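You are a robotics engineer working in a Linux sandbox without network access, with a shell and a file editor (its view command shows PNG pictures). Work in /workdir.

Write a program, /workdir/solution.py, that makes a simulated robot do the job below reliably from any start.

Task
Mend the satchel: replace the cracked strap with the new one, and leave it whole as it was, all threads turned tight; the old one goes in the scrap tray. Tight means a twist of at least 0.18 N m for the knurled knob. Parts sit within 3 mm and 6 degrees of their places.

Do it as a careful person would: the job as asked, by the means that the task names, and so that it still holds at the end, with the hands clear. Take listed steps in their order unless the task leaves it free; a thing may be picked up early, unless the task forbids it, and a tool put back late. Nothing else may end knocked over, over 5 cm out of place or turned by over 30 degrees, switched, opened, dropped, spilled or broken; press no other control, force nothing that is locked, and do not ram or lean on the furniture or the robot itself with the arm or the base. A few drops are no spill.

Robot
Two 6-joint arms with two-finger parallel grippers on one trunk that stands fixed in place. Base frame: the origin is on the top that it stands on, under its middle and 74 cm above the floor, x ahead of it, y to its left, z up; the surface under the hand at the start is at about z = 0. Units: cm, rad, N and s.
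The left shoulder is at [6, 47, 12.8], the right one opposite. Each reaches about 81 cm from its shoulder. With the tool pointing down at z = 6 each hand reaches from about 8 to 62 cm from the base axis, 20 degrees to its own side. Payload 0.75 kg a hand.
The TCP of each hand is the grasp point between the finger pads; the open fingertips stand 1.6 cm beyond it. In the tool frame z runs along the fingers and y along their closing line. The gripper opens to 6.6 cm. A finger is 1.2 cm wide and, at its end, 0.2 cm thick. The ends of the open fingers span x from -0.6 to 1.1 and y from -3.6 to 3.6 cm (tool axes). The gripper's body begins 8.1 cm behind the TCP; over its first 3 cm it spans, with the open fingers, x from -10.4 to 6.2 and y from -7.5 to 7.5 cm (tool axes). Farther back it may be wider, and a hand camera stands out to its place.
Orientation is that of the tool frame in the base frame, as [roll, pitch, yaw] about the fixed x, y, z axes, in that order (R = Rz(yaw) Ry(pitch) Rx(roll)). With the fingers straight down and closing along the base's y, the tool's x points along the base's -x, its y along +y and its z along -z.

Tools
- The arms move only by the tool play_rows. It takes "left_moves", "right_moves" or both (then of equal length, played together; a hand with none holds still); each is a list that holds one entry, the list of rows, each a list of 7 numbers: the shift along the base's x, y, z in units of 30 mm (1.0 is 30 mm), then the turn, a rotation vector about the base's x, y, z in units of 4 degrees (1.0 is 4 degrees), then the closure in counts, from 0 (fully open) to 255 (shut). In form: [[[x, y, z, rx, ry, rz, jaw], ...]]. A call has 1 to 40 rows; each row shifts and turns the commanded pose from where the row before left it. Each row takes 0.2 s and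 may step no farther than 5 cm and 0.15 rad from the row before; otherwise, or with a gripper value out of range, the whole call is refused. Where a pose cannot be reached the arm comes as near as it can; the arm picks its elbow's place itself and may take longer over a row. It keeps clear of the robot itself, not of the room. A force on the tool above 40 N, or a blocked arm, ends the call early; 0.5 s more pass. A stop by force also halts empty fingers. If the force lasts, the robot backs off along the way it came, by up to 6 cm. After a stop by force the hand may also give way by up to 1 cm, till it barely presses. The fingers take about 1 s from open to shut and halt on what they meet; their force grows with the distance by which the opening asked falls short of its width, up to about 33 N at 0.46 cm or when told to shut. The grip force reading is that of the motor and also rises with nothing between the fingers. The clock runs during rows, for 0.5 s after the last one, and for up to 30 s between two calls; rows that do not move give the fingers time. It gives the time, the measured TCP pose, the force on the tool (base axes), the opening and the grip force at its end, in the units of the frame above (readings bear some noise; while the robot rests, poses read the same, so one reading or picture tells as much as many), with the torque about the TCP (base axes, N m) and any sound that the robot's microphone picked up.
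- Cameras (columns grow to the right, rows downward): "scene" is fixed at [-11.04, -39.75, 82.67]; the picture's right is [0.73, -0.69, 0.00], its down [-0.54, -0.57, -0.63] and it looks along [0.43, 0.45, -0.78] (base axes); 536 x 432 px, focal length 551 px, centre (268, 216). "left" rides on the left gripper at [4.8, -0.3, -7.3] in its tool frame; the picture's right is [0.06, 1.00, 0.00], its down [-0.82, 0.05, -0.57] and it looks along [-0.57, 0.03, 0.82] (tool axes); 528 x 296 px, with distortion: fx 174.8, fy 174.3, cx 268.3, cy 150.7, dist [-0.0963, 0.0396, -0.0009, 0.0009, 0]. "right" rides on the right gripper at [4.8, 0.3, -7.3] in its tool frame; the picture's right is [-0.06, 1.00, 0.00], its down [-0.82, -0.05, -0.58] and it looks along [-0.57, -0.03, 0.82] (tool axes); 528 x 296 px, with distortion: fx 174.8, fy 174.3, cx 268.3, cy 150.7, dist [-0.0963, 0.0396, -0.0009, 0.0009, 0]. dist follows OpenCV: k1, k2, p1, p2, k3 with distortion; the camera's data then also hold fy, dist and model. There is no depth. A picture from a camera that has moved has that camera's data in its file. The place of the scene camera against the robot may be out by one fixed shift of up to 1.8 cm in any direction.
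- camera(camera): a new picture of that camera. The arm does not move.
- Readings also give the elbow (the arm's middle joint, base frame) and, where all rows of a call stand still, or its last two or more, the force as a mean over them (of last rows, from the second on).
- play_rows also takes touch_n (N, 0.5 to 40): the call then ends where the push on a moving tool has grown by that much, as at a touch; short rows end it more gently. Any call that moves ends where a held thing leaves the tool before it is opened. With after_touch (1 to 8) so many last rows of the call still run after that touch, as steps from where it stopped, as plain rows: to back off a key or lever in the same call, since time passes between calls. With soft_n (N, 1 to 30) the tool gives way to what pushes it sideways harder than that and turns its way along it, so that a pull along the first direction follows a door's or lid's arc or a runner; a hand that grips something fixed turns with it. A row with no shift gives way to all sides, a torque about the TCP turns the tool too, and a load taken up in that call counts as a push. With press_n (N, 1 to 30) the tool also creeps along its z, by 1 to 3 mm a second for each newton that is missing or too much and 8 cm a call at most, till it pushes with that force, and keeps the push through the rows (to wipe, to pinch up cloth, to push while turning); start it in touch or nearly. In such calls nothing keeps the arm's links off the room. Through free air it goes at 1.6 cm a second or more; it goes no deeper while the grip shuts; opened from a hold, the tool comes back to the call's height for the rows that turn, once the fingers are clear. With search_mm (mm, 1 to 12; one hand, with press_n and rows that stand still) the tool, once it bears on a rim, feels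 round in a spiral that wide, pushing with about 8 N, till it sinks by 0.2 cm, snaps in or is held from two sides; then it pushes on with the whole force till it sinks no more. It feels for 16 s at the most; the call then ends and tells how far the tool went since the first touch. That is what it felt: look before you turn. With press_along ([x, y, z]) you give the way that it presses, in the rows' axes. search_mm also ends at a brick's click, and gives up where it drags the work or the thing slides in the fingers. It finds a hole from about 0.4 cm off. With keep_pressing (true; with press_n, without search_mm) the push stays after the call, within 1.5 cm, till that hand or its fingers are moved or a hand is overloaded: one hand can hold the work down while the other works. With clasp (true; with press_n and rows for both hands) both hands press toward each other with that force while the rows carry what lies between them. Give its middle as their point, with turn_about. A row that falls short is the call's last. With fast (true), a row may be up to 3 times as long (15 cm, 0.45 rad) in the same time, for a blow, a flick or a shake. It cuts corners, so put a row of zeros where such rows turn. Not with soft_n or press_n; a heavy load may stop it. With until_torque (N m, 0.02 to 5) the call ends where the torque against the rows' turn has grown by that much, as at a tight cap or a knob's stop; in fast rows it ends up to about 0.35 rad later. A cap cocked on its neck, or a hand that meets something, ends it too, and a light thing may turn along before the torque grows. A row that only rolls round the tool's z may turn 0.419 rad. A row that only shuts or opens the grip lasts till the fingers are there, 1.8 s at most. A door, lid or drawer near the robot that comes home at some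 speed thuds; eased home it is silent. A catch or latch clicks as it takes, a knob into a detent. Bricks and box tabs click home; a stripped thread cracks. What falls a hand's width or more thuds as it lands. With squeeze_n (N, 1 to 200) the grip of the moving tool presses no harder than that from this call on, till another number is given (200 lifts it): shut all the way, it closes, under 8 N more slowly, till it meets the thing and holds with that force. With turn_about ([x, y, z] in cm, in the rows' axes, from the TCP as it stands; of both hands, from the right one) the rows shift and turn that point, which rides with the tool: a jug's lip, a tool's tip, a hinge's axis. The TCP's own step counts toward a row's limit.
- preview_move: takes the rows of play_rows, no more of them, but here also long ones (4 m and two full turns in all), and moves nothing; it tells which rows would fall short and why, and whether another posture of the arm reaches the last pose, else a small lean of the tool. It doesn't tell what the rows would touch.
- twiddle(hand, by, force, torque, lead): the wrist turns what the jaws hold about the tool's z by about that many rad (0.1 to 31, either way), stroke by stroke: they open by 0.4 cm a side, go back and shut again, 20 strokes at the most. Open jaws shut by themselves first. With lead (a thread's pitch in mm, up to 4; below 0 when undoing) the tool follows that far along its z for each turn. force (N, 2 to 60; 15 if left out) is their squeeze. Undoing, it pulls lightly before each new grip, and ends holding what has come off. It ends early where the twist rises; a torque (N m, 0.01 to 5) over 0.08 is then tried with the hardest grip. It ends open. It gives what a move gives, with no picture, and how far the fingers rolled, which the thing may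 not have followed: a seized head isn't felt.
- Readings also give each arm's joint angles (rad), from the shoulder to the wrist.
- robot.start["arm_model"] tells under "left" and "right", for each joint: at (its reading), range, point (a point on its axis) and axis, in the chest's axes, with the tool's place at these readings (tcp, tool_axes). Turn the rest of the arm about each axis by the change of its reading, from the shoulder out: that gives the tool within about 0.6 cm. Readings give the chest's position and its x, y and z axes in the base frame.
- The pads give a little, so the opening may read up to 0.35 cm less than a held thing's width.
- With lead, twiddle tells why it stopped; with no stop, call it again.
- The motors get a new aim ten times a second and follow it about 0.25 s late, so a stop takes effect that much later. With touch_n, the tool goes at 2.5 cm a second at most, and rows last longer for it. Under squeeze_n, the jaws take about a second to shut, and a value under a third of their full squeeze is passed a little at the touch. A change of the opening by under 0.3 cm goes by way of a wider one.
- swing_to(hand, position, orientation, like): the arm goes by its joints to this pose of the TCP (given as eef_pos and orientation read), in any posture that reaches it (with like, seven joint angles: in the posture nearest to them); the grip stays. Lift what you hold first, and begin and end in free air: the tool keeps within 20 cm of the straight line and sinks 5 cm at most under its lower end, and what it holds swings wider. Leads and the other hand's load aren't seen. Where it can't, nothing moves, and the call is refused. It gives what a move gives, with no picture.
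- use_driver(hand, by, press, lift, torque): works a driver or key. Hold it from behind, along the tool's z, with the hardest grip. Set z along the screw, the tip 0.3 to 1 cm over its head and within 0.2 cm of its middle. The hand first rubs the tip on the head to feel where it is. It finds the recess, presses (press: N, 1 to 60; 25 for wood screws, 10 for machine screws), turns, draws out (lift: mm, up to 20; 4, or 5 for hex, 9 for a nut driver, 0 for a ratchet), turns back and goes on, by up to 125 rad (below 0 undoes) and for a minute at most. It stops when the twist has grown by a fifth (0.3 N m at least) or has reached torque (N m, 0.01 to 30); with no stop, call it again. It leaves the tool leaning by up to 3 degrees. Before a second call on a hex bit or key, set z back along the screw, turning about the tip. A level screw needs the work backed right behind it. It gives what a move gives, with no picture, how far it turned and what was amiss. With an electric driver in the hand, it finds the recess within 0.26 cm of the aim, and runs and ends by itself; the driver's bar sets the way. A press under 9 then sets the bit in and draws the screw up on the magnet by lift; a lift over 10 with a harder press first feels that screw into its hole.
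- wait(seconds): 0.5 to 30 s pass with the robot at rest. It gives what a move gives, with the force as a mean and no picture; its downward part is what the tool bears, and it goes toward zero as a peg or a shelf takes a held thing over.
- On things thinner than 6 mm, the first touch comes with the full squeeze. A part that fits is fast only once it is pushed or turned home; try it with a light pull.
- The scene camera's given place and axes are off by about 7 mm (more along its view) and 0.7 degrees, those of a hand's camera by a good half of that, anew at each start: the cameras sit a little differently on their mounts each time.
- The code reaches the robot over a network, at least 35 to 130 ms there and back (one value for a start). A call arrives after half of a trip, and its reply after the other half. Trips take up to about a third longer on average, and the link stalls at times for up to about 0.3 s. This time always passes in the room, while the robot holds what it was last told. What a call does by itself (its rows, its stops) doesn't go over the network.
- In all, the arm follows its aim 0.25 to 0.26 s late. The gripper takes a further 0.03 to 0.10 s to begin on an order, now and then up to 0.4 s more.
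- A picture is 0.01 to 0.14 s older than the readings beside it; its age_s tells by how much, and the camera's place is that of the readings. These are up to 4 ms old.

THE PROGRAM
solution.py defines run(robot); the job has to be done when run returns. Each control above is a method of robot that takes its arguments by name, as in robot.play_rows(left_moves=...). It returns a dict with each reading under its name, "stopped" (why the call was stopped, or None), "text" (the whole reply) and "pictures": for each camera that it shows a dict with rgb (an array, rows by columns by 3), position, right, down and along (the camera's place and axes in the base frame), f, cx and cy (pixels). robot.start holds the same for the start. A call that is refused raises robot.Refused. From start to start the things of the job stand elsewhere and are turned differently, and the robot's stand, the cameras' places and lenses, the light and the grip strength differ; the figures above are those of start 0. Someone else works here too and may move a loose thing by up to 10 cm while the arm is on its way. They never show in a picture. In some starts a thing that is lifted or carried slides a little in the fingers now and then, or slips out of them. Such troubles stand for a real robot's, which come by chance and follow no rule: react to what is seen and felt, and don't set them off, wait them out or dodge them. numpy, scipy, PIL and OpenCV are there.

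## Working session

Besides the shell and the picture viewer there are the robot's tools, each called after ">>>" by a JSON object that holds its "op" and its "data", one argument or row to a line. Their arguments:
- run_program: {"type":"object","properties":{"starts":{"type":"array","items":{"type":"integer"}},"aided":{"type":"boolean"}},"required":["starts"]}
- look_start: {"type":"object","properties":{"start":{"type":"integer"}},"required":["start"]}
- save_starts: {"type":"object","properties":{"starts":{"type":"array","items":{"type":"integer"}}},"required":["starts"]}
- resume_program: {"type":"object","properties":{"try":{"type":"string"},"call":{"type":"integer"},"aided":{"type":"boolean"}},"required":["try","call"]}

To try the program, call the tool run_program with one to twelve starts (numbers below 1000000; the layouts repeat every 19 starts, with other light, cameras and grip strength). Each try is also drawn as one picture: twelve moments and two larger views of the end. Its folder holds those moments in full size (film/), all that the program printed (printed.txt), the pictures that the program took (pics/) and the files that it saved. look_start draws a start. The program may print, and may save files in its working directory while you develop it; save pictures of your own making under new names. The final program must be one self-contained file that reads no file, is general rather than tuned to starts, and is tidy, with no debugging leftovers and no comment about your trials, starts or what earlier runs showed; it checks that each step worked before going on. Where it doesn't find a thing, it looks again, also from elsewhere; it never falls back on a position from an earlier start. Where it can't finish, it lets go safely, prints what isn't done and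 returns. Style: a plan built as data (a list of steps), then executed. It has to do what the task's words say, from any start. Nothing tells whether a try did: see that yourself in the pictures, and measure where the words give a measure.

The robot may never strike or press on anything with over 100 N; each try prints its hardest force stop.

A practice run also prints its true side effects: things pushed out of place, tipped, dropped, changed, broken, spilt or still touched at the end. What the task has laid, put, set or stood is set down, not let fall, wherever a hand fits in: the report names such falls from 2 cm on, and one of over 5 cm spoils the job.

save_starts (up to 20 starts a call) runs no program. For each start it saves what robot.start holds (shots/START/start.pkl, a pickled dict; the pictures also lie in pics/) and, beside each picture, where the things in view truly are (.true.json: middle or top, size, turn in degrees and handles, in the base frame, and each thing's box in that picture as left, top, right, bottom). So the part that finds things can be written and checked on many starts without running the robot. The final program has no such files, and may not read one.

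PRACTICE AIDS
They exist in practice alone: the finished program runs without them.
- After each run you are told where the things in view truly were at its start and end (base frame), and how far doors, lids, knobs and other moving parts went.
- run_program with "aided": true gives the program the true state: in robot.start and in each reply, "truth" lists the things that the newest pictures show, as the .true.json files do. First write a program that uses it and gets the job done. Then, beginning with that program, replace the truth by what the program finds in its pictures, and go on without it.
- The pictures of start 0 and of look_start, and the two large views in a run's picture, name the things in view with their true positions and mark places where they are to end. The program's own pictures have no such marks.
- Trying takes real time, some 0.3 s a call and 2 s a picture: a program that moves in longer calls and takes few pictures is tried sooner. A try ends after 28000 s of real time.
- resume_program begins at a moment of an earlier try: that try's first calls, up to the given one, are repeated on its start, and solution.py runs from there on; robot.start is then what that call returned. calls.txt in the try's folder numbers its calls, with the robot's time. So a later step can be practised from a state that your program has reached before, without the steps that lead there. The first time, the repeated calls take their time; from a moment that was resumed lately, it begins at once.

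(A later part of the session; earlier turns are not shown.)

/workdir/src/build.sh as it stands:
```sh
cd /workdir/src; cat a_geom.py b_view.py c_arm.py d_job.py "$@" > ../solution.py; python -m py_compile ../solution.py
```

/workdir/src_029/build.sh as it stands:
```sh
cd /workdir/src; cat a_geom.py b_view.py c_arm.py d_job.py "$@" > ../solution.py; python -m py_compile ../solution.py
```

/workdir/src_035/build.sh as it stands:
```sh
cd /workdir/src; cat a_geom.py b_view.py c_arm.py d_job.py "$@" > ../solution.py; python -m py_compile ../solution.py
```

>>> {"op": "run_program", "data": {
  "starts": [80,86],
  "aided": true
}}

```text
start 80: the program ran to its end; ended at 363 s after 194 calls; force stops 0; side effects: none; picture: runs/039_start80/film.png
truly, at the start (base frame, cm): leather satchel middle [26.9, -4.7, 3.6], turned -75.0 degrees; new strap middle [36.1, -35.0, 1.4], turned 96.0 degrees; knurled knob middle [24.1, -5.5, 7.2], turned -75.0 degrees; cracked strap middle [21.5, -6.2, 6.6], turned -75.0 degrees; scrap tray top [32.6, 19.2, 0.4], turned -97.0 degrees; strap rest middle [31.9, -31.2, 0.9], turned -94.0 degrees; scrap tray middle [32.6, 19.2, 1.3], turned -97.0 degrees; leaflet middle [57.8, 3.1, 13.3], turned -85.0 degrees
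truly, at the end (base frame, cm): leather satchel middle [26.9, -4.7, 3.6], turned -75.0 degrees; new strap middle [36.1, -35.0, 1.4], turned 96.0 degrees; knurled knob middle [27.9, -10.0, 6.8], turned -88.0 degrees; cracked strap middle [32.7, 19.0, 1.0], turned -97.0 degrees; scrap tray top [32.6, 19.2, 0.4], turned -97.0 degrees; strap rest middle [31.9, -31.2, 0.9], turned -94.0 degrees; scrap tray middle [32.6, 19.2, 1.3], turned -97.0 degrees; leaflet middle [39.9, 65.5, 13.3], turned -90.0 degrees; leaflet middle [57.8, 3.1, 13.3], turned -85.0 degrees
Could not lay the cracked strap in the scrap tray: staged drop.
The satchel is mended.

start 86: the program ran to its end; ended at 385 s after 218 calls; force stops 0; side effects: none; picture: runs/039_start86/film.png
truly, at the start (base frame, cm): leather satchel middle [23.6, -4.6, 3.6], turned -72.0 degrees; new strap middle [22.6, -38.0, 0.6], turned 65.0 degrees; knurled knob middle [20.7, -5.5, 7.2], turned -72.0 degrees; cracked strap middle [18.2, -6.3, 6.6], turned -72.0 degrees; scrap tray top [21.0, 23.5, 0.4], turned -124.0 degrees; leaflet middle [53.8, 6.2, 13.3], turned -90.0 degrees; scrap tray middle [21.0, 23.5, 1.3], turned -124.0 degrees; strap rest middle [17.1, -30.2, 0.9], turned -72.0 degrees
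truly, at the end (base frame, cm): leather satchel middle [23.6, -4.7, 3.6], turned -72.0 degrees; new strap middle [22.6, -38.0, 0.6], turned 65.0 degrees; knurled knob middle [24.9, -10.0, 6.8], turned -84.0 degrees; cracked strap middle [21.2, 23.3, 1.0], turned -124.0 degrees; scrap tray top [21.1, 23.5, 0.4], turned -124.0 degrees; scrap tray middle [21.1, 23.5, 1.3], turned -124.0 degrees; strap rest middle [17.1, -30.2, 0.9], turned -72.0 degrees; leaflet middle [53.8, 6.2, 13.3], turned -90.0 degrees; leaflet middle [29.9, 65.5, 13.3], turned -90.0 degrees
Could not lay the cracked strap in the scrap tray: staged drop.
Could not bring the cracked strap to the scrap tray: stopped in row 3 (left hand): the held thing left the tool; the commanded pose is now the measured one.
The satchel is mended.
```

```bash
cd /workdir; for s in 80 86; do awk '/staged drop/{f=1} f' runs/039_start$s/log.txt | grep -v "settle\|rise" | cut -c1-165 | head -24; echo; done
```

```text
 302.4  PRINT Could not lay the cracked strap in the scrap tray: staged drop.
 306.1  ===== take off the cracked strap call 153
 307.7  PIC p25
 307.7  search cracked strap 0.5 [(0.98, 34.0, 20.4, -8.0)]
 307.7  search cracked strap 6.0 []
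 309.7  PIC p26
 309.7  search cracked strap 0.5 [(0.97, 33.8, 20.2, -8.0)]
 309.7  fit True [62, 62, 62, 62] place [34.11 20.49 -0.24 -0.91 -1.05 -6.03] l in crack [-2.82 -0.11 12.49  0.85  1.13 -2.07] F [-0.7  0.   1.2] tw 0.03 w 6.6
 311.3  PIC p27
 311.3  search cracked strap -0.24215854212983967 [(0.97, 33.9, 20.3, -8.0)]
 311.3  fit True [64, 64, 64, 64] place [34.01 20.47 -0.   -0.54 -1.05 -6.11] l in crack [-3.11 -0.15  7.92  0.37  1.08 -0.03] F [ 1.1 -0.1  0.7] tw -0.02 w 6.6
 314.4  PIC p28
 314.4  fit True [62] place [34.05 20.41  0.11 -0.04 -1.23 -6.11] l in crack [-3.54 -0.08  4.61 -0.39 -0.03  0.17] F [-0.1  0.2  1.1] tw 0.00 w 4.4
 327.4  sink False 0.17/1 0.27/2 0.49/2 0.68/1 0.91/1 1.14/1 1.28/0 1.54/1 1.68/1 l in crack [-3.62 -0.01  1.85 -0.05  0.13  0.12] F [ 0.5 -0.7  0.8] tw -0.03 w 4.4
 329.4  grip (3.5,) l in crack [-3.63 -0.01  1.88 -0.04  0.13  0.02] F [-0.1 -0.7  0.3] tw 0.01 w 3.61 18.9
 331.5  ===== bring the cracked strap to the scrap tray call 176
 338.7  PIC p29 crac ([32.5, 20.1, 11.3], -8.0, 1)
 338.7  search scrap tray -0.2431860407748111 [(0.47, 31.3, 19.1, -6.0)]
 338.7  fit True [38, 38, 38, 38] place [31.25 19.26 -0.16  0.64 -0.65 -6.26] l in scrap [-0.14 -0.02 12.39 -0.1   1.07 88.56] F [-0.8  1.6 -1.1] tw -0.07 w 3.61
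 338.7  ===== lay the cracked strap in the scrap tray call 179
 354.9  sink True 0.27/1 0.53/1 0.71/1 0.92/1 1.09/2 1.29/3 1.32/7 1.33/12 l in scrap [-0.98 -0.08  2.08 -0.29 -0.27 -0.06] F [-2.   2.6 11.7] tw -0.08 w 3.61
 360.3  PIC p30 crac ([32.7, 19.0, 1.0], -97.0, 0)
 360.3  fit True [47] place [31.31 19.26 -0.17  0.67 -0.33 -6.46] l in scrap [-3.15 -0.15 11.96  0.07 -0.51  0.07] F [ 0.3 -0.8 -1.1] tw -0.03 w 4.81
 360.3  locate cracked strap [67, 67] [ 0.27 -0.15 -0.34 -0.01 -1.74 -0.43]

 291.9  PRINT Could not lay the cracked strap in the scrap tray: staged drop.
 295.6  ===== take off the cracked strap call 149
 298.1  PIC p25
 298.1  search cracked strap 0.5 [(1.0, 23.2, 24.0, -32.0)]
 298.1  search cracked strap 6.0 []
 301.0  PIC p26
 301.0  search cracked strap 0.5 [(0.99, 23.4, 24.2, -32.0), (0.75, 17.4, 28.2, 144.0)]
 301.0  fit True [67, 67, 67, 67] place [ 23.42  23.9   -0.3   -0.86  -2.21 -34.5 ] l in crack [-2.65 -0.25 12.48  0.2   2.42  2.59] F [-0.6 -0.1  1.4] tw -0.02 w 6.
 302.6  PIC p27
 302.6  search cracked strap -0.29542524186984853 [(1.0, 23.6, 24.1, -32.0), (0.75, 17.6, 28.1, 144.0)]
 302.6  fit True [64, 64, 64, 64] place [ 23.35  24.    -0.08  -0.33  -1.46 -34.36] l in crack [-2.94  0.04  7.92 -0.25  1.33  0.03] F [-0.3 -0.5  0.7] tw 0.03 w 6.6
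 305.6  PIC p28
 305.6  fit True [61] place [ 23.41  23.97   0.05  -0.34  -1.02 -34.3 ] l in crack [-3.49 -0.07  4.59  0.16 -0.25 -0.08] F [0.8 0.8 1.4] tw -0.06 w 4.41
 317.6  sink False 0.22/1 0.33/1 0.52/1 0.74/1 1.00/-0 1.22/1 1.35/1 1.55/1 1.83/1 1.98/1 l in crack [-3.59 -0.13  1.74 -0.05 -0.15 -0.29] F [ 0.  -0.3  1.2] tw 0.01
 319.5  grip (3.5,) l in crack [-3.63 -0.12  1.74 -0.08 -0.   -0.19] F [ 0.  -0.3  0.6] tw 0.05 w 3.6 19.8
 321.5  ===== bring the cracked strap to the scrap tray call 172
 324.4  STOPPED stopped in row 3 (left hand): the held thing left the tool; the commanded pose is now the measured one w 0.66 F [ 0.4 -0.9  0.4] 
 324.4  TROUBLE stopped in row 3 (left hand): the held thing left the tool; the commanded pose is now the measured one
 324.4  PRINT Could not bring the cracked strap to the scrap tray: stopped in row 3 (left hand): the held thing left the tool; the commanded pose is now the measured
 328.8  ===== take off the cracked strap call 177
 331.3  PIC p29 crac ([20.2, 23.9, 1.0], -90.0, 0)
 331.3  search cracked strap 0.5 [(1.0, 22.0, 24.4, 0.0)]
 331.3  search cracked strap 6.0 []
 333.5  PIC p30
```

```bash
cd /workdir/src; sh build.sh; cat d_job.py
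```

```text
# ---------------------------------------------------------------- the job

KNOB_WIDTH, STRAP_WIDTH = 2.5, 3.5                  # what the grip reads on them
KNOB_TIGHT, KNOB_FREE = 0.4, 1.04                   # its underside over the flap, screwed home and just off its thread
KNOB_CARRIED = 2.0                                  # its underside over the flap, clear of the stud
ON_STUD = 0.7                                       # nearer to the stud's axis it can stand nowhere else
KNOB_GRIP = 1.68                                    # the TCP over the knob's underside
DEEPEST = 2.2                                       # the TCP over the flap with the fingertips just clear of a strap
STROKE = 2.95                                       # the wrist's travel to either side
LEAD = 0.1 * STROKE / np.pi                         # how far one stroke takes the knob
SNUG, TIGHT, ENOUGH = 0.1, 0.29, 0.22               # N m beyond the wrist's idle twist
KNOB_ASIDE, STRAP_ASIDE = np.array([[2.5, 5.5, 0], [2.5, 10, 0]])   # free spots on the flap's left half
OVER_STUD, OVER_KEEPER = np.array([[0, 0, 3], [-3.55, 0, 3]])       # where a hand has to get to
# Where the TCP grips a strap (along it, over its underside) and how high will do if the fingers land on something.
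STRAP_GRIPS = [(-3.55, 1.8, 2.45), (-5.9, 1.62, 1.8), (-3.55, 1.8, 2.75)]
STRAP_PLAY = np.array([0.3, 0.1, 0.3, 2 * DEG, 4 * DEG, 2 * DEG])
TABLE = ((8, 52), (-46, 46))
PARKS = {"right": [spot(33, -31, 20), spot(28, -26, 16), spot(30, -12, 18, -45)],
         "left": [spot(33, 31, 20), spot(28, 26, 16), spot(30, 12, 18, 45)]}
SATCHEL_VIEWS = {"right": [spot(22, -8, 22), spot(30, -14, 22), spot(30, -4, 24)],
                 "left": [spot(22, 8, 22), spot(30, 14, 22), spot(30, 4, 24)]}
TABLE_VIEWS = {"right": [spot(25, -28, 19), spot(30, -18, 20, -90), spot(22, -8, 22), spot(36, -30, 19),
                         spot(18, -22, 19, -45)],
               "left": [spot(24, 22, 21), spot(30, 10, 21, 90), spot(22, 6, 22), spot(36, 24, 22),
                        spot(30, 30, 22, -45)]}
KNOB_VIEWS = [(1.5, 5.5, 6), (-3, 0, 10), (-6, 8, 10), (2, 12, 10), (2, -4, 10), (-10, 0, 12)]


def set_down(arm, target):
    """Lower what is held until it rests, at about a pose of the tool, and let go."""
    arm.glide(moved(target, 1.0 * Z))
    if not arm.sink(3):
        raise Trouble("nothing bears the load")
    arm.relax()
    arm.open(arm.width + 1.2)
    arm.rise(3)


class Job:
    """The steps of the job, and what is known about its things."""

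    def __init__(self, robot):
        self.arms = {side: Arm(robot, side) for side in PARKS}
        self.arm = self.satchel = self.tray = self.strap = self.mishap = None
        self.cracked, self.on_pegs = {}, True       # the cracked strap, as each hand's camera sees it
        self.knob_height, self.idle_twists = KNOB_TIGHT, []

    def perform(self, step):
        self.use(step.side)
        step.action(self)
        self.mishap = None

    def use(self, side):
        """Work with one arm, the other out of its way; an arm with a load stays at work."""
        if self.arm:
            if side in (None, self.arm.side) or self.arm.held is not None:
                return
            self.park()
        self.arm = self.arms[side]
        self.arm.anchor()

    def side_for(self, point):
        """The present side if its arm reaches a point, and otherwise the nearer one."""
        if self.arm.stretch(point) < STRETCH:
            return self.arm.side
        return min(self.arms, key=lambda side: self.arms[side].stretch(point))

    def get_at(self, find, point):
        """Find a thing with an arm that reaches a given point of it."""
        find()
        side = self.side_for(carry(self.arm.place(), point))
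        if side != self.arm.side:
            self.use(side)
            find()

    def park(self):
        self.arm.travel(PARKS[self.arm.side][0])

    def back_off(self):
        """After a trouble, let go of all but a load, and rise clear."""
        arm = self.arm
        self.mishap = arm.tool()[:3, 3]
        if arm.width < EMPTY:
            arm.held = None
        elif arm.held is None and arm.jaw == 255:
            arm.open(arm.width + 1.2)
        arm.rise(max(CLEAR - arm.tool()[2, 3], 2))
        if arm.held is None:
            arm.open()
        arm.anchor()

    def give_up(self):
        """Put down what is carried, right where it is, and clear the hand."""
        if self.arm.held is not None:
            self.arm.sink(CLEAR + 10)
            self.arm.open(self.arm.width + 1.2)
            self.arm.rise(3)
        self.park()

    # finding things

    def rests_there(self, place):
        """Whether a place's height is that of what lies under it, the satchel or the table."""
        u, v, z = carry(inv(self.satchel) @ place, STRAP_MIDDLE)
        inside = min(u + 9.2, 8.6 - u, 13.1 - abs(v))
        return inside > -2.5 if z > -FLAP_Z / 2 else inside < 2.5

    def find(self, kind, known, viewpoints, heights, looks):
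        """Find a thing, where it was last seen or else from one viewpoint after another, and look ever closer."""
        arm = self.arm

        def guesses():
            if known is not None:
                yield known
            for viewpoint in viewpoints:
                with suppress(Missing):
                    arm.travel(viewpoint)
                found = arm.picture().candidates(kind, heights, TABLE)
                yield from [place for place in found if len(heights) == 1 or self.rests_there(place)][:2]

        for guess in guesses():
            try:
                arm.watch(kind, guess)
                for i, look in enumerate(looks):
                    arm.travel(levelled(arm.place()) @ spot(*look))
                    arm.look(afresh=i < 2)
                return arm.place()
            except Missing:
                continue
        raise Missing(f"the {kind.name} is not to be found")

    def find_satchel(self):
        """Find the satchel; a hand that comes to it for the first time also learns the cracked strap's colour."""
        arm = self.arm
        looks = [(-2, 0, 11), (-2, 0, 6)] if arm.held is None else [(-2, 0, 7)]
        self.satchel = self.find(SATCHEL, self.satchel, SATCHEL_VIEWS[arm.side], [FLAP_Z], looks)
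        if arm.side not in self.cracked:
            self.cracked[arm.side] = cracked_strap(arm.look(), arm.place())

    def find_tray(self):
        self.tray = self.find(TRAY, self.tray, TABLE_VIEWS[self.arm.side], [-1], [(0, -0.5, 12.5, 90)])

    def find_strap(self, kind):
        """Find a loose strap; after a mishap, look first where that happened."""
        viewpoints = TABLE_VIEWS[self.arm.side]
        if self.mishap is not None:
            viewpoints = [spot(*self.mishap[:2], 19), self.satchel @ spot(-3, 0, 12), *viewpoints]
        self.strap = self.find(kind, self.strap, viewpoints, [0.5, FLAP_Z], [(-3, 0, 11.5), (-3.3, 0, 8)])

    def find_new_strap(self):
        self.find_strap(NEW_STRAP)

    def find_cracked_strap(self):
        if self.on_pegs:
            self.find_satchel()
        else:
            self.find_strap(self.cracked[self.arm.side])

    def knob_in(self, view, guess):
        """The knob near a guess, standing on the stud, the strap, the flap or the table; or None."""
        eye, satchel = view.pose[:3, 3], self.arm.place()
        for height in (KNOB_FREE, KNOB_TIGHT, 0, -FLAP_Z):
            share = (eye[2] - satchel[2, 3] - height - 0.7) / (eye[2] - guess[2, 3] - 0.7)
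            place = pose(eye + share * (guess[:3, 3] + 0.7 * Z - eye) - 0.7 * Z, satchel[:3, :3])
            u, v, _ = carry(inv(satchel), place[:3, 3])
            on_strap, on_flap = abs(v) < 1.9 and abs(u + 2.6) < 6.6, abs(v) < 13.3 and abs(u + 0.3) < 9.1
            if {KNOB_FREE: np.hypot(u, v) < ON_STUD, KNOB_TIGHT: on_strap, 0: on_flap}.get(height, not on_flap):
                knob = view.locate(KNOB, place, KNOB.sd)
                if knob is not None:
                    return knob
        return None

    def find_knob(self):
        arm = self.arm
        for look in KNOB_VIEWS:
            arm.travel(arm.at(*arm.mine(look)))
            view = arm.look()
            for guess in view.candidates(KNOB, [FLAP_Z, 0], TABLE)[:6]:
                knob = self.knob_in(view, guess)
                if knob is not None:
                    return knob
        raise Missing("the knob is not to be found")

    # the knob

    def ready_hand(self):
        for park in PARKS[self.arm.side]:
            self.arm.glide(park)
            if self.arm.fit_mount(self.arm.picture()):
                return
        raise Trouble("the camera does not show the fingers")

    def approach_stud(self):
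        self.get_at(self.find_satchel, OVER_STUD)
        self.arm.open(4.0)
        self.arm.glide(self.arm.at(0, 0, 4.5))
        self.arm.look()

    def grip_on_stud(self, height, wound, squeeze):
        """Look, come down round the knob on its stud, wind the wrist up and shut the fingers."""
        arm = self.arm
        arm.roll_to(arm.reach(arm.at(0, 0, height))[5] * arm.clockwise)
        arm.glide(arm.at(0, 0, height + 0.5))
        arm.doubt()
        arm.look()
        self.satchel = arm.place()
        arm.settle(arm.at(0, 0, height))
        arm.relax()
        arm.roll_to(wound)
        arm.grip(KNOB_WIDTH, squeeze)

    def unscrew_knob(self):
        """Turn the knob off stroke by stroke, till it comes up with a light pull."""
        if self.knob_height == KNOB_FREE:
            self.take_knob()
        if self.arm.held is not None:
            return
        self.approach_stud()
        arm = self.arm
        for _ in range(14):
            height = max(self.knob_height + KNOB_GRIP - LEAD, DEEPEST)
            self.grip_on_stud(height, STROKE, HARDEST if self.knob_height == KNOB_TIGHT else FIRM)
            arm.roll_to(-STROKE)
            self.knob_height = min(self.knob_height + LEAD, KNOB_FREE)
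            if self.knob_height == KNOB_FREE and not arm.held_back():
                arm.held = inv(spot(0, 0, KNOB_GRIP))
                return
            arm.open(4.0)
        raise Trouble("the knob does not come off")

    def take_knob(self):
        """Lift the knob unless it stands on its stud; a pinch from two sides centres it on the wrist's axis."""
        arm = self.arm
        if arm.held is not None:
            return
        self.find_satchel()
        knob = self.find_knob()
        if norm(gap(knob, arm.place())[:2]) < ON_STUD:
            return
        arm.open(4.2)
        arm.travel(knob @ spot(0, 0, 4.5))
        arm.glide(knob @ spot(0, 0, 3.6))
        knob = self.knob_in(arm.picture(), knob)
        if knob is None:
            raise Missing("the knob is not where it was")
        arm.settle(knob @ spot(0, 0, KNOB_GRIP + 0.8))
        arm.sink(0.8)
        arm.relax()
        arm.roll(-np.pi / 2)
        arm.grip(KNOB_WIDTH)
        arm.open(3.6)
        arm.roll(np.pi / 2)
        arm.grip(KNOB_WIDTH)
        arm.held = inv(spot(0, 0, arm.tool()[2, 3] - knob[2, 3]))
        arm.rise(1.2)

    def held_over(self, u, v, z):
        """The tool's pose that puts its load at a point of the watched thing."""
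        return self.arm.place() @ pose((u, v, z)) @ inv(self.arm.held)

    def held_height(self):
        return (inv(self.arm.place()) @ self.arm.tool() @ self.arm.held)[2, 3]

    def carry_knob(self, u, v):
        arm = self.arm
        arm.rise(max(KNOB_CARRIED - self.held_height(), 0.5))
        arm.glide(self.held_over(u, v, KNOB_CARRIED))
        arm.doubt()
        arm.look()

    def set_knob_aside(self):
        arm = self.arm
        aside = arm.mine(KNOB_ASIDE)
        self.carry_knob(0, 3 * arm.outward)
        arm.glide(self.held_over(*aside[:2], KNOB_CARRIED))
        set_down(arm, self.held_over(*aside))
        if norm(carry(inv(arm.place()), self.find_knob()[:3, 3]) - aside) > 2:
            raise Trouble("the knob is not where it was set down")

    def start_knob(self):
        """Seat the knob on its stud, turn it on a little and try it with a light pull."""
        arm = self.arm
        if arm.held is None:
            return
        self.carry_knob(0, 0)
        arm.settle(self.held_over(0, 0, 1.7), 0.04)
        arm.sink(1.7)
        arm.relax(press=0.2)
        arm.roll_to(STROKE)
        if not arm.held_back():
            self.set_knob_aside()
            raise Trouble("the knob has not taken on its thread")
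        arm.open(4.0)

    def feel_twist(self, snug):
        """Turn clockwise in short steps, and in finer ones once snug; returns the greatest twist that was held."""
        arm, idle = self.arm, self.idle_twists
        while not snug and arm.aim[5] * arm.clockwise < STROKE - 0.7:
            arm.roll(0.2)
            snug = len(idle) > 4 and arm.twist - np.median(idle) > SNUG
            idle.append(arm.twist)
        twists, greatest = [arm.twist], 0
        while snug and greatest < TIGHT and len(twists) < 13 and twists[-1] > max(twists) - 0.08:
            arm.roll(0.04)
            twists.append(arm.twist)
            greatest = max(greatest, np.mean(twists[-2:]) - np.median(idle))
        return greatest

    def tighten_knob(self):
        """Screw the knob home; the fingers hold better at some angles, so each grip on a snug knob takes another."""
        if norm(self.arm.against()) > 4:
            self.approach_stud()
        arm, twists = self.arm, [0]
        while twists[-1] < TIGHT and sum(twist > ENOUGH for twist in twists) < 3:
            if len(twists) > 14:
                raise Trouble("the knob does not come tight")
            self.grip_on_stud(DEEPEST + LEAD, 0.13 * sum(twist > SNUG for twist in twists) - STROKE, HARDEST)
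            twists.append(self.feel_twist(snug=twists[-1] > SNUG))
            arm.open(4.0)
        arm.rise(3)

    # the straps

    def pick_strap(self):
        """Grip the watched strap by its keeper or, where something stands in the fingers' way, by its leather."""
        arm = self.arm
        arm.open(4.4)
        for along, height, highest in STRAP_GRIPS:
            arm.glide(arm.at(along, 0, 4.6))
            arm.look()
            down = -arm.place()[:3, 2]
            arm.settle(arm.at(along, 0, 3.6), 0.08, down)
            arm.sink(arm.against()[2] - height, down)
            if arm.against()[2] < highest:
                arm.relax()
                arm.grip(STRAP_WIDTH)
                arm.held = inv(spot(*arm.against() * [1, 0, 1]))
                self.strap, self.on_pegs = None, False
                arm.rise(1.8)
                return
        raise Trouble("the fingers do not get down beside the strap")

    def take_strap(self, find):
        if self.arm.held is None:
            self.get_at(find, OVER_KEEPER)
            self.pick_strap()

    def lay_strap_aside(self, side):
        """Lay the held strap on the flap, on the half nearer to the arm that is to pick it up."""
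        aside = self.arms[side].mine(STRAP_ASIDE)
        for place in (4 * Z, aside + 4 * Z):
            self.arm.glide(self.held_over(*place))
        set_down(self.arm, self.held_over(*aside))
        self.strap = self.arm.place() @ pose(aside)

    def hand_over(self, find, goal):
        """If the held strap has to go where only the other arm reaches, pass it to that arm by way of the flap."""
        side = self.side_for(goal)
        if side == self.arm.side:
            return False
        self.find_satchel()
        self.lay_strap_aside(side)
        self.use(side)
        find()
        self.pick_strap()
        return True

    def take_cracked_strap(self):
        self.take_strap(self.find_cracked_strap)

    def bring_cracked_strap(self):
        self.hand_over(self.find_cracked_strap, self.tray[:3, 3] + 3 * Z)
        self.find_tray()

    def scrap_cracked_strap(self):
        arm, kind = self.arm, self.cracked[self.arm.side]
        goal = np.array([0, 0, TRAY_FLOOR]) - STRAP_MIDDLE
        for height in (7, 3.5):
            arm.glide(self.held_over(*goal + height * Z))
        set_down(arm, self.held_over(*goal))
        arm.glide(arm.at(-3, 0, 12))
        strap = arm.look().locate(kind, arm.place() @ pose(goal), kind.sd)
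        if strap is None or (np.abs(carry(inv(arm.place()) @ strap, STRAP_ENDS)) > [8.4, 5, 2]).any():
            raise Trouble("the cracked strap does not lie in the tray")

    def take_new_strap(self):
        self.take_strap(self.find_new_strap)

    def bring_new_strap(self):
        self.find_satchel()
        if self.hand_over(self.find_new_strap, carry(self.satchel, OVER_STUD)):
            self.find_satchel()

    def hover_strap(self, height):
        """Bring the new strap over its pegs and see how it sits in the fingers; returns whether it was seen."""
        arm = self.arm
        arm.glide(self.held_over(0, 0, height))
        place = arm.look().locate(NEW_STRAP, arm.tool() @ arm.held, STRAP_PLAY)
        if place is not None:
            arm.held = inv(arm.tool()) @ place
        return place is not None

    def fit_new_strap(self):
        """Lower the new strap over its pegs; if it will not go, lay it down for a fresh grip."""
        arm = self.arm
        for _ in range(4):
            if not all(self.hover_strap(height) for height in (2.6, 1.8)):
                break
            arm.settle(self.held_over(0, 0, 1.5), 0.04)
            arm.sink(2.2)
            if self.held_height() < 0.25:
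                arm.relax()
                arm.open(5.0)
                arm.rise(2.5)
                return self.check_strap()
            arm.rise(2.6 - self.held_height())
            arm.doubt()
        self.lay_strap_aside(arm.side)
        raise Trouble("the new strap does not go over its pegs")

    def check_strap(self):
        arm = self.arm
        arm.glide(arm.at(-3, 0, 5))
        arm.doubt()
        strap = arm.look().locate(NEW_STRAP, arm.place(), STRAP_PLAY)
        self.satchel = arm.place()
        if strap is None or np.abs(carry(inv(self.satchel) @ strap, STRAP_ENDS) - STRAP_ENDS).max() > 0.4:
            raise Trouble("the new strap does not lie in its place")


# A step without a side goes on with the arm at work. One that fails is tried again, from so many steps back.
Step = namedtuple("Step", "what action side back", defaults=[None, 0])
PLAN = [
    Step("ready the right hand", Job.ready_hand, side="right"),
    Step("ready the left hand", Job.ready_hand, side="left"),
    Step("find the scrap tray", Job.find_tray),
    Step("unscrew the knob", Job.unscrew_knob, side="right"),
    Step("set the knob aside", Job.set_knob_aside, back=1),
    Step("take off the cracked strap", Job.take_cracked_strap, side="left"),
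    Step("bring the cracked strap to the scrap tray", Job.bring_cracked_strap, back=1),
    Step("lay the cracked strap in the scrap tray", Job.scrap_cracked_strap, back=2),
    Step("pick up the new strap", Job.take_new_strap, side="right"),
    Step("bring the new strap to the satchel", Job.bring_new_strap, back=1),
    Step("fit the new strap", Job.fit_new_strap, back=2),
    Step("pick up the knob", Job.take_knob),
    Step("start the knob on its thread", Job.start_knob, back=1),
    Step("turn the knob tight", Job.tighten_knob, back=2),
    Step("check the new strap", Job.check_strap),
    Step("clear the hand", Job.park),
]
TRIES = 5


def run(robot):
    job, index, failures = Job(robot), 0, [0] * len(PLAN)
    while index < len(PLAN):
        step = PLAN[index]
        try:
            job.perform(step)
            index += 1
        except (Trouble, robot.Refused) as trouble:
            print(f"Could not {step.what}: {trouble}.")
            failures[index] += 1
            with suppress(Trouble, robot.Refused):
                job.back_off()
            if failures[index] == TRIES:
                with suppress(Trouble, robot.Refused):
                    job.give_up()
                print("Not done:", "; ".join(step.what for step in PLAN[index:]) + ".")
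                return
            index -= step.back
    print("The satchel is mended.")
```

```bash
cd /workdir; ls; wc -l solution.py; md5sum solution.py; cat src/build.sh
```

```text
__pycache__
my
pics
runs
shots
solution.py
solution_035.py
src
src_029
src_035
start0
1179 solution.py
59e5e9294bade3b35e2f6727c33864ae  solution.py
cd /workdir/src; cat a_geom.py b_view.py c_arm.py d_job.py "$@" > ../solution.py; python -m py_compile ../solution.py
```

```bash
cd /workdir; sed -n 1,420p solution.py
```

```text
"""Mend the satchel: swap its cracked strap for the new one and screw the knob back on tight.

Lengths are in cm and poses are 4x4 matrices in the base frame. The joints are soft and their readings are off by some
degrees, so every fine move is made against what the hand's own camera sees.
"""
from collections import namedtuple
from contextlib import suppress
from functools import cached_property
from operator import attrgetter

import cv2
import numpy as np
from scipy.spatial.transform import Rotation

Z = np.array([0.0, 0.0, 1.0])
DEG = np.pi / 180


class Trouble(Exception):
    """A step did not work."""


class Missing(Trouble):
    """A thing is not where it was looked for, or out of reach there."""


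# ---------------------------------------------------------------- geometry

def pose(position=(0, 0, 0), turn=(0, 0, 0)):
    """A rigid motion from a shift and a rotation vector or matrix."""
    turn = np.asarray(turn, float)
    t = np.eye(4)
    t[:3, :3] = turn if turn.ndim == 2 else cv2.Rodrigues(turn)[0]
    t[:3, 3] = position
    return t


DOWN = pose(turn=np.diag([-1.0, 1.0, -1.0]))


def spot(x, y, z, yaw=0):
    """A tool pose with the fingers straight down, its yaw in degrees."""
    return pose((x, y, z), yaw * DEG * Z) @ DOWN


def nudge(v):
    return pose(v[:3], v[3:6])


def inv(t):
    return pose(-t[:3, :3].T @ t[:3, 3], t[:3, :3].T)


def carry(t, points):
    return np.asarray(points, float) @ t[:3, :3].T + t[:3, 3]


def gap(a, b):
    """Shift and rotation vector, in base axes, that take pose b to pose a."""
    return np.r_[a[:3, 3] - b[:3, 3], Rotation.from_matrix(a[:3, :3] @ b[:3, :3].T).as_rotvec()]


def moved(t, v):
    """Pose t shifted, and turned about its own origin, in base axes."""
    v = np.r_[v, np.zeros(6 - len(v))]
    return pose(t[:3, 3] + v[:3], nudge(v)[:3, :3] @ t[:3, :3])


def heading(t):
    return np.arctan2(t[1, 0], t[0, 0])


def levelled(t):
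    return pose(t[:3, 3], heading(t) * Z)


def wrap(angle):
    return (angle + np.pi) % (2 * np.pi) - np.pi


def norm(v):
    return float(np.linalg.norm(v))


def squared(axes):
    """The rotation nearest to three rounded axes."""
    u, _, vt = np.linalg.svd(np.array(axes, float).T)
    return u @ vt


def line(a, b, n):
    """Rows of point and direction along a straight edge."""
    a, b = np.array(a, float), np.array(b, float)
    share = (np.arange(n)[:, None] + 0.5) / n
    return np.hstack([a + (b - a) * share, np.tile((b - a) / norm(b - a), (n, 1))])


def arc(centre, radius, first, last, n):
    """Rows of point and direction along a level arc, its angles in degrees."""
    a = (first + (last - first) * (np.arange(n) + 0.5) / n) * DEG
    out = np.stack([np.cos(a), np.sin(a), 0 * a], 1)
    return np.hstack([centre + radius * out, np.sign(last - first) * np.cross(Z, out)])


def mirrored(*curves):
    """Curves and their image across y = 0, all running the same way round."""
    half = np.vstack(curves)
    return np.vstack([half, half * [1, -1, 1, -1, 1, -1]])


def flanks(curve, inner, outer):
    """Pairs of points to the right and to the left of a level curve."""
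    side = np.cross(curve[:, 3:], Z)
    return np.stack([curve[:, :3] + inner * side, curve[:, :3] - outer * side], 1)


# ---------------------------------------------------------------- shapes
# The satchel's frame lies on its flap at the foot of the stud, x toward the handle; a fitted strap has the same frame.
# The frames of the knob and the tray lie under their middles.

FLAP_Z, TRAY_FLOOR = 6.0, 0.4
STRAP_MIDDLE, STRAP_ENDS = np.array([-2.6, 0, 0]), np.array([[-9, 0, 0], [3.8, 0, 0]])
STITCHES = mirrored(
    line((-2.3, 2.3, 0), (-2.3, 9.95, 0), 16), arc((0.5, 9.95, 0), 2.8, 180, 90, 8),
    line((0.5, 12.75, 0), (7.95, 12.75, 0), 13), line((8.25, 12.4, 0), (8.25, 0, 0), 18),
    line((-8.77, 2.0, -0.34), (-8.77, 10.65, -0.34), 16), arc((-6.77, 10.65, -0.34), 2.0, 180, 90, 6),
    line((-6.77, 12.65, -0.34), (-1.95, 12.65, -0.34), 8))
STRAP_SEAM = mirrored(
    line((-8.75, 0, 0.4), (-8.75, 0.2, 0.4), 1), line((-8.62, 0.38, 0.4), (-7.35, 1.35, 0.4), 6),
    line((-7.1, 1.42, 0.4), (-4.8, 1.42, 0.4), 6), line((-2.6, 1.42, 0.4), (2.08, 1.42, 0.4), 10),
    arc((2.08, 0, 0.4), 1.42, 90, 0, 5))
STRAP_EDGE = mirrored(
    line((-9, 0.45, 0.4), (-7.35, 1.7, 0.4), 5), line((-7.2, 1.7, 0.4), (-4.7, 1.7, 0.4), 5),
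    line((-3, 1.7, 0.4), (2.1, 1.7, 0.4), 10), arc((2.1, 0, 0.4), 1.7, 90, 0, 6),
    line((-4.2, 1.2, 0.4), (-4.2, 0, 0.4), 4), line((-3.2, 0, 1.1), (-3.2, 1.2, 1.1), 4))
TRAY_RIM = mirrored(
    line((-8.2, 0, 2.5), (-8.2, 4.4, 2.5), 6), line((-7.4, 5.2, 2.5), (7.4, 5.2, 2.5), 18),
    line((8.2, 4.4, 2.5), (8.2, 0, 2.5), 6))
KNOB_RINGS = np.vstack([arc(z * Z, r, 360, 0, 72) for r, z in ((1.25, 0), (1.42, 0.86), (1.1, 1.25), (0.65, 1.55))])
COMPASS = arc((0, 0, 0), 1, 0, 360, 36)[:, :2]
FINGER = np.vstack([line((1.611, 1.928, -2.35), (0.908, 0.318, 1.216), 14),
                    line((0.613, 0.003, 1.535), (0.229, -0.011, 1.504), 3),
                    line((-0.335, 0.054, 0.934), (-1.943, 0.504, -3.425), 14)])


# ---------------------------------------------------------------- pictures

class View:
    """One picture with its lens and the camera's pose in the base frame."""

    def __init__(self, picture):
        self.rgb = np.asarray(picture["rgb"], np.float32)
        red, green, blue = np.moveaxis(self.rgb, -1, 0)
        self.pale = green + blue + 20
        self.warm = (red - blue) / (red + blue + 20)
        self.dark = -np.log(red + 10)
        red, green, blue = np.moveaxis(cv2.GaussianBlur(self.rgb, (0, 0), 0.9), -1, 0)
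        self.brass = (green - blue) / (green + blue + 10)
        self.tan = np.clip(np.log((red + 6) / (green + 6)) + 0.12, 0, np.abs(np.log((green + 6) / (blue + 6)))) ** 2
        self.focal = np.array([picture["f"], picture.get("fy", picture["f"])])
        self.centre = np.array([picture["cx"], picture["cy"]]) - 0.5
        self.dist = picture.get("dist", np.zeros(5))
        self.pose = pose(picture["position"], squared([picture[k] for k in ("right", "down", "along")]))

    @cached_property
    def thread(self):
        """High near thin bright lines on red leather."""
        lines = cv2.morphologyEx(np.log(self.pale), cv2.MORPH_TOPHAT, np.ones((5, 5)))
        lines *= cv2.blur(self.warm, (9, 9)) > 0.22
        return cv2.GaussianBlur(cv2.dilate(lines, np.ones((5, 5))), (0, 0), 2)

    @cached_property
    def slate(self):
        """High on blue-grey, and unknown on the black of the robot."""
        light = self.rgb.mean(2)
        lit = light > 0.3 * np.percentile(light, 80)
        return np.where(lit, -self.warm - 0.05 * np.log(light + 1), np.nan).astype(np.float32)

    @cached_property
    def tint(self):
        """Colour without brightness."""
        return np.diff(np.log(cv2.GaussianBlur(self.rgb, (0, 0), 1.5) + 6))

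    def project(self, points):
        """Pixels of points in the camera's frame."""
        x, y = np.moveaxis(points[..., :2] / np.maximum(points[..., 2:], 0.1), -1, 0)
        k1, k2, p1, p2, k3 = self.dist
        r2 = x * x + y * y
        radial = 1 + r2 * (k1 + r2 * (k2 + r2 * k3))
        bent = np.stack([x * radial + 2 * p1 * x * y + p2 * (r2 + 2 * x * x),
                         y * radial + p1 * (r2 + 2 * y * y) + 2 * p2 * x * y], -1)
        return bent * self.focal + self.centre

    def inside(self, pixels, margin=3):
        size = np.array(self.rgb.shape[1::-1])
        return ((pixels > margin) & (pixels < size - 1 - margin)).all(-1)

    def sample(self, image, pixels):
        flat = np.clip(pixels, -9, 9999).reshape(len(pixels), -1, 2).astype(np.float32)
        values = cv2.remap(image, flat, None, cv2.INTER_LINEAR, borderMode=cv2.BORDER_REPLICATE)
        return values.reshape(pixels.shape[:-1] + image.shape[2:])

    def profiles(self, image, place, curve, reach, spread=2):
        """Image values across a model curve, in half-pixel steps from its left to its right."""
        pixels = self.project(carry(place, curve[:, :3]))
        along = self.project(carry(place, curve[:, :3] + 0.02 * curve[:, 3:])) - pixels
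        along /= np.linalg.norm(along, axis=1, keepdims=True) + 1e-9
        across = along[:, ::-1] * [-1, 1]
        steps = np.arange(-2 * reach, 2 * reach + 1) / 2
        grid = (pixels[:, None, None] + steps[:, None, None] * across[:, None, None]
                + np.arange(-spread, spread + 1)[:, None] * along[:, None, None])
        return pixels, across, self.sample(image, grid).mean(2)

    def misses(self, place, marks):
        """How far, in pixels, the model lies beside the marks (rows: point, pixel, normal)."""
        return ((self.project(carry(place, marks[:, :3])) - marks[:, 3:5]) * marks[:, 5:7]).sum(1)

    def stitches(self, place, curve, reach, flank=3, least=0.25):
        """Marks on the thin bright lines nearest to a model curve."""
        k = 2 * flank
        pixels, across, rows = self.profiles(self.pale, place, curve, reach + flank, 3)
        rise = np.log(rows[:, k:-k] / np.maximum(rows[:, :-2 * k], rows[:, 2 * k:]))
        best = rise.argmax(1) + k
        steps = np.arange(1 - k, k)
        near = np.take_along_axis(rows, best[:, None] + steps, 1)
        floor = 0.6 * near[:, [0, -1]].max(1) + 0.4 * near.max(1)
        weight = np.maximum(near - floor[:, None], 0) + 1e-9
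        offset = (best + weight @ steps / weight.sum(1)) / 2 - reach - flank
        found = pixels + offset[:, None] * across
        keep = (rise.max(1) > least) & self.inside(found) & self.inside(pixels)
        return np.hstack([curve[:, :3], found, across])[keep]

    def edges(self, image, place, curve, reach, least):
        """Marks where an image's values rise most steeply across a model curve."""
        pixels, across, rows = self.profiles(image, place, curve, reach + 2, 1)
        rise = rows[:, 6:-2] - rows[:, 2:-6]
        best = rise.argmax(1)
        near = np.take_along_axis(rows, best[:, None] + np.arange(9), 1)
        weight = np.maximum(np.diff(near), 0) ** 2 + 1e-12
        offset = (best + weight @ (np.arange(8) - 3.5) / weight.sum(1)) / 2 - reach
        found = pixels + offset[:, None] * across
        keep = (rise.max(1) > least) & self.inside(found) & self.inside(pixels)
        return np.hstack([curve[:, :3], found, across])[keep]

    def finger_edges(self, place, width, reach):
        """Marks where the dark fingers end."""
        curve = mirrored(FINGER + [0, width / 2, 0, 0, 0, 0])
        pixels, across, rows = self.profiles(self.rgb.max(2) + 8, place, curve, reach + 4)
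        rise = np.log(rows[:, 12:-4] / rows[:, 4:-12]) * (rows[:, 4:-12] < 80)
        best = rise.argmax(1) + 9
        weight = np.maximum(np.diff(np.take_along_axis(rows, best[:, None] + np.arange(-6, 7), 1)), 0) ** 2 + 1e-9
        offset = (best + weight @ (np.arange(12) - 5.5) / weight.sum(1)) / 2 - reach - 4
        found = pixels + offset[:, None] * across
        return np.hstack([curve[:, :3], found, across])[(rise.max(1) > 0.45) & self.inside(found)]

    def search(self, kind, z, area):
        """Level places at height z where the picture looks like a kind of thing, with scores of up to 1."""
        pad = int(np.linalg.norm(kind.pairs[..., :2], axis=-1).max() / kind.cell) + 2
        xs, ys = (np.arange(low - pad * kind.cell, high + pad * kind.cell, kind.cell) for low, high in area)
        grid = np.stack(np.broadcast_arrays(xs[:, None], ys, z + kind.pairs[..., 2].mean()), -1)
        points = carry(inv(self.pose), grid)
        pixels = self.project(points)
        seen = (np.linalg.norm(points[..., :2], axis=-1) < 2.2 * points[..., 2]) & self.inside(pixels, 1)
        top = np.where(seen, self.sample(kind.image(self), pixels), np.nan) / kind.contrast
        rows, columns = len(xs) - 2 * pad, len(ys) - 2 * pad
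        scores = np.zeros((len(kind.yaws), rows, columns), np.float32)
        for score, yaw in zip(scores, kind.yaws):
            cells = np.rint(carry(pose(turn=yaw * Z), kind.pairs)[..., :2] / kind.cell).astype(int) + pad
            for (a, b), (c, d) in cells:
                rise = top[a:a + rows, b:b + columns] - top[c:c + rows, d:d + columns]
                score += np.where(np.isnan(rise), 0.2, np.clip(rise, -0.5, 1)) / len(cells)
        best = scores.max(0)
        peaks = np.argwhere((best == cv2.dilate(best, np.ones((pad, pad)))) & (best > kind.least))
        return [(best[i, j], pose((xs[i + pad], ys[j + pad], z), kind.yaws[scores[:, i, j].argmax()] * Z))
                for i, j in peaks]

    def candidates(self, kind, heights, area):
        """The places found at several heights, the best first."""
        hits = [hit for z in heights for hit in self.search(kind, z, area)]
        return [place for _, place in sorted(hits, key=lambda hit: -hit[0])]

    def locate(self, kind, guess, sd):
        """The pose near a guess at which a thing's marks agree, or None."""
        base = inv(self.pose) @ guess
        fits = [fit_model(self, lambda v: base @ nudge(v), kind.marks, np.zeros(6), np.diag(sd ** 2), reaches)
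                for reaches in ((5, 3, 3, 2), (14, 8, 5, 3, 3, 2))]
        v, _, marks = max(fits, key=lambda fit: len(fit[2]))
        return guess @ nudge(v) if len(marks) >= kind.enough else None


def fit_model(view, place_of, marks_of, mean, cov, reaches, start=None, noise=0.35):
    """Fit parameters with a Gaussian prior so that a model lies on its marks in a picture.

    Returns the parameters, their covariance and the marks that agree."""
    root = np.linalg.cholesky(cov)
    u = np.zeros(len(mean)) if start is None else np.linalg.solve(root, start - mean)
    for reach in reaches:
        marks = marks_of(view, place_of(mean + root @ u), reach)
        scale = max(reach / 5, 0.5)
        for _ in range(3):
            miss = view.misses(place_of(mean + root @ u), marks)
            slope = np.stack([view.misses(place_of(mean + root @ (u + 1e-3 * e)), marks) - miss
                              for e in np.eye(len(u))], 1) / 1e-3
            weight = 1 / (1 + (miss / scale) ** 2) / (2 * noise * scale) ** 2
            info = np.eye(len(u)) + slope.T @ (weight[:, None] * slope)
            u = u - np.linalg.solve(info, u + slope.T @ (weight * miss))
    fitted = mean + root @ u
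    return fitted, root @ np.linalg.inv(info) @ root.T, marks[np.abs(view.misses(place_of(fitted), marks)) < 1.2]


def satchel_marks(view, place, reach):
    return view.stitches(place, STITCHES, reach)


def strap_marks(view, place, reach):
    if reach > 3:
        return view.edges(view.tan, place, STRAP_EDGE, reach, 0.04)
    return view.stitches(place, STRAP_SEAM, reach, 2, 0.06)


def tray_marks(view, place, reach):
    return view.edges(view.dark, place, TRAY_RIM, reach, 0.25)


def knob_marks(view, place, reach):
    """Marks on the knob's outline, less what light and blur add to it all round."""
    rim = np.unique((view.project(carry(place, KNOB_RINGS[:, :3])) @ COMPASS.T).argmax(0))
    marks = view.edges(view.brass, place, KNOB_RINGS[rim], reach, 0.05)
    if len(marks):
        marks[:, 3:5] += np.clip(np.median(view.misses(place, marks)), -2.5, 2.5) * marks[:, 5:7]
    return marks


def spread(shift, height, tilt, yaw):
    """Standard deviations of a pose, its angles given in degrees."""
    return np.array([shift, shift, height, tilt * DEG, tilt * DEG, yaw * DEG])


# A kind of thing is first searched for: its image should be higher by `contrast` at the first point of each pair
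# than at the second. It is then fitted to its marks, of which `enough` have to agree.
Kind = namedtuple("Kind", "name image pairs contrast yaws cell least marks enough sd")
SATCHEL = Kind("satchel", attrgetter("thread"), flanks(STITCHES[::2], 0, -2.2), 0.3, np.arange(-88, 89, 4) * DEG,
               0.5, 0.3, satchel_marks, 35, spread(2, 0.02, 0.1, 6))
TRAY = Kind("scrap tray", attrgetter("slate"), flanks(TRAY_RIM, 1.1, 1.7), 0.09, np.arange(-90, 90, 6) * DEG,
            0.6, 0.45, tray_marks, 24, spread(2, 0.3, 1, 6))
KNOB = Kind("knob", attrgetter("brass"), flanks(arc((0, 0, 0.7), 1.3, 360, 0, 16), 0.5, 0.6), 0.22, [0],
            0.2, 0.86, knob_marks, 17, spread(0.6, 0.02, 0.1, 0.1))
NEW_STRAP = Kind("new strap", attrgetter("tan"), flanks(STRAP_EDGE, 0.6, 0.6), 0.15, np.arange(0, 360, 8) * DEG,
                 0.4, 0.55, strap_marks, 24, np.array([1.2, 1.2, 0.7, 2 * DEG, 6 * DEG, 6 * DEG]))


def cracked_strap(view, place):
    """The kind of the cracked strap, known by the colour that it has in a picture at this place."""
    leather = view.project(carry(inv(view.pose) @ place, NEW_STRAP.pairs[:, 0]))
    colour = np.median(view.sample(view.tint, leather[view.inside(leather)]), 0)

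    def likeness(view):
        return np.exp(-np.square((view.tint - colour) / 0.17).sum(2))

    def marks(view, place, reach):
        return view.edges(likeness(view), place, STRAP_EDGE, reach, 0.15)

    return NEW_STRAP._replace(name="cracked strap", image=likeness, contrast=0.45, least=0.7, marks=marks, enough=40)


# ---------------------------------------------------------------- an arm

OUTWARD = {"right": -1, "left": 1}
JOINTS = [0, 1, 3, 4, 5, 6]                         # the readings that belong to real joints
BENT = [0.2, 1.6, 0, 1.3, 0.8]                      # a working posture, from the second joint on
WRIST, STRETCH = 20.0, 58.8                         # TCP to wrist; shoulder to wrist at the most
ELBOW_ROOM = 2.5                                    # how far the elbow may go behind the shoulder, toward a wall
SPIN = 2.97                                         # the last joint's range to either side
OPEN, EMPTY = 6.6, 1.5                              # the grip's width when open; under which it holds nothing
ROW_UNITS, ROW_GRAIN = np.repeat([3, 4 * DEG], 3), np.repeat([0.01, 0.01 * DEG], 3)
FIRM, HARDEST = 20, 200                             # squeezes
CLEAR = 11.5                                        # the TCP's height for crossing the table
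# What an arm estimates: its joints' offsets, its camera's seat, the watched thing's pose and the tool's play.
OFFSETS, MOUNT, THING, SLACK = (slice(i, i + 6) for i in (0, 6, 12, 18))
MOUNT_SD, SLACK_SD = spread(0.5, 0.5, 0.3, 0.3), spread(0.06, 0.06, 0.12, 0.12)


class Arm:
    """One arm: its kinematics, what its camera has taught about its errors, and its moves."""

    def __init__(self, robot, side):
        self.robot, self.side, self.outward = robot, side, OUTWARD[side]
        start = robot.start
        model = start["arm_model"][side]
        chest = pose(start["chest position"], squared(start["chest axes"]))
        self.zero = np.array(model["at"])[JOINTS]
        self.limits = np.array(model["range"])[JOINTS]
        self.pivots = carry(chest, np.array(model["point"])[JOINTS])
        axes = np.array(model["axis"])[JOINTS] @ chest[:3, :3].T
        self.axes = axes / np.linalg.norm(axes, axis=1, keepdims=True)
        self.home = chest @ pose(model["tcp"], squared(model["tool_axes"]))
        self.clockwise = np.sign(self.axes[5] @ self.home[:3, 2])
        self.jaw, self.held, self.sense, self.bias = 0, None, None, None
        self.take(start)
        self.aim, self.command = self.q, self.forward(self.q)
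        self.mount = inv(self.forward(self.q)) @ View(start["pictures"][side]).pose
        self.kind, self.origin, self.state = None, np.eye(4), np.zeros(24)
        self.cov = np.diag(np.r_[np.array([1, 1.2, 1.2, 2.5, 2.5, 2.5]) * DEG, MOUNT_SD, np.ones(6), SLACK_SD] ** 2)

    # kinematics, by the readings

    def links(self, q):
        frames = [np.eye(4)]
        for pivot, axis, angle in zip(self.pivots, self.axes, q - self.zero):
            turn = cv2.Rodrigues(axis * angle)[0]
            frames.append(frames[-1] @ pose(pivot - turn @ pivot, turn))
        return frames

    def forward(self, q):
        return self.links(q)[-1] @ self.home

    def jacobian(self, q):
        frames = self.links(q)
        tcp = (frames[-1] @ self.home)[:3, 3]
        axes = np.array([f[:3, :3] @ a for f, a in zip(frames, self.axes)])
```

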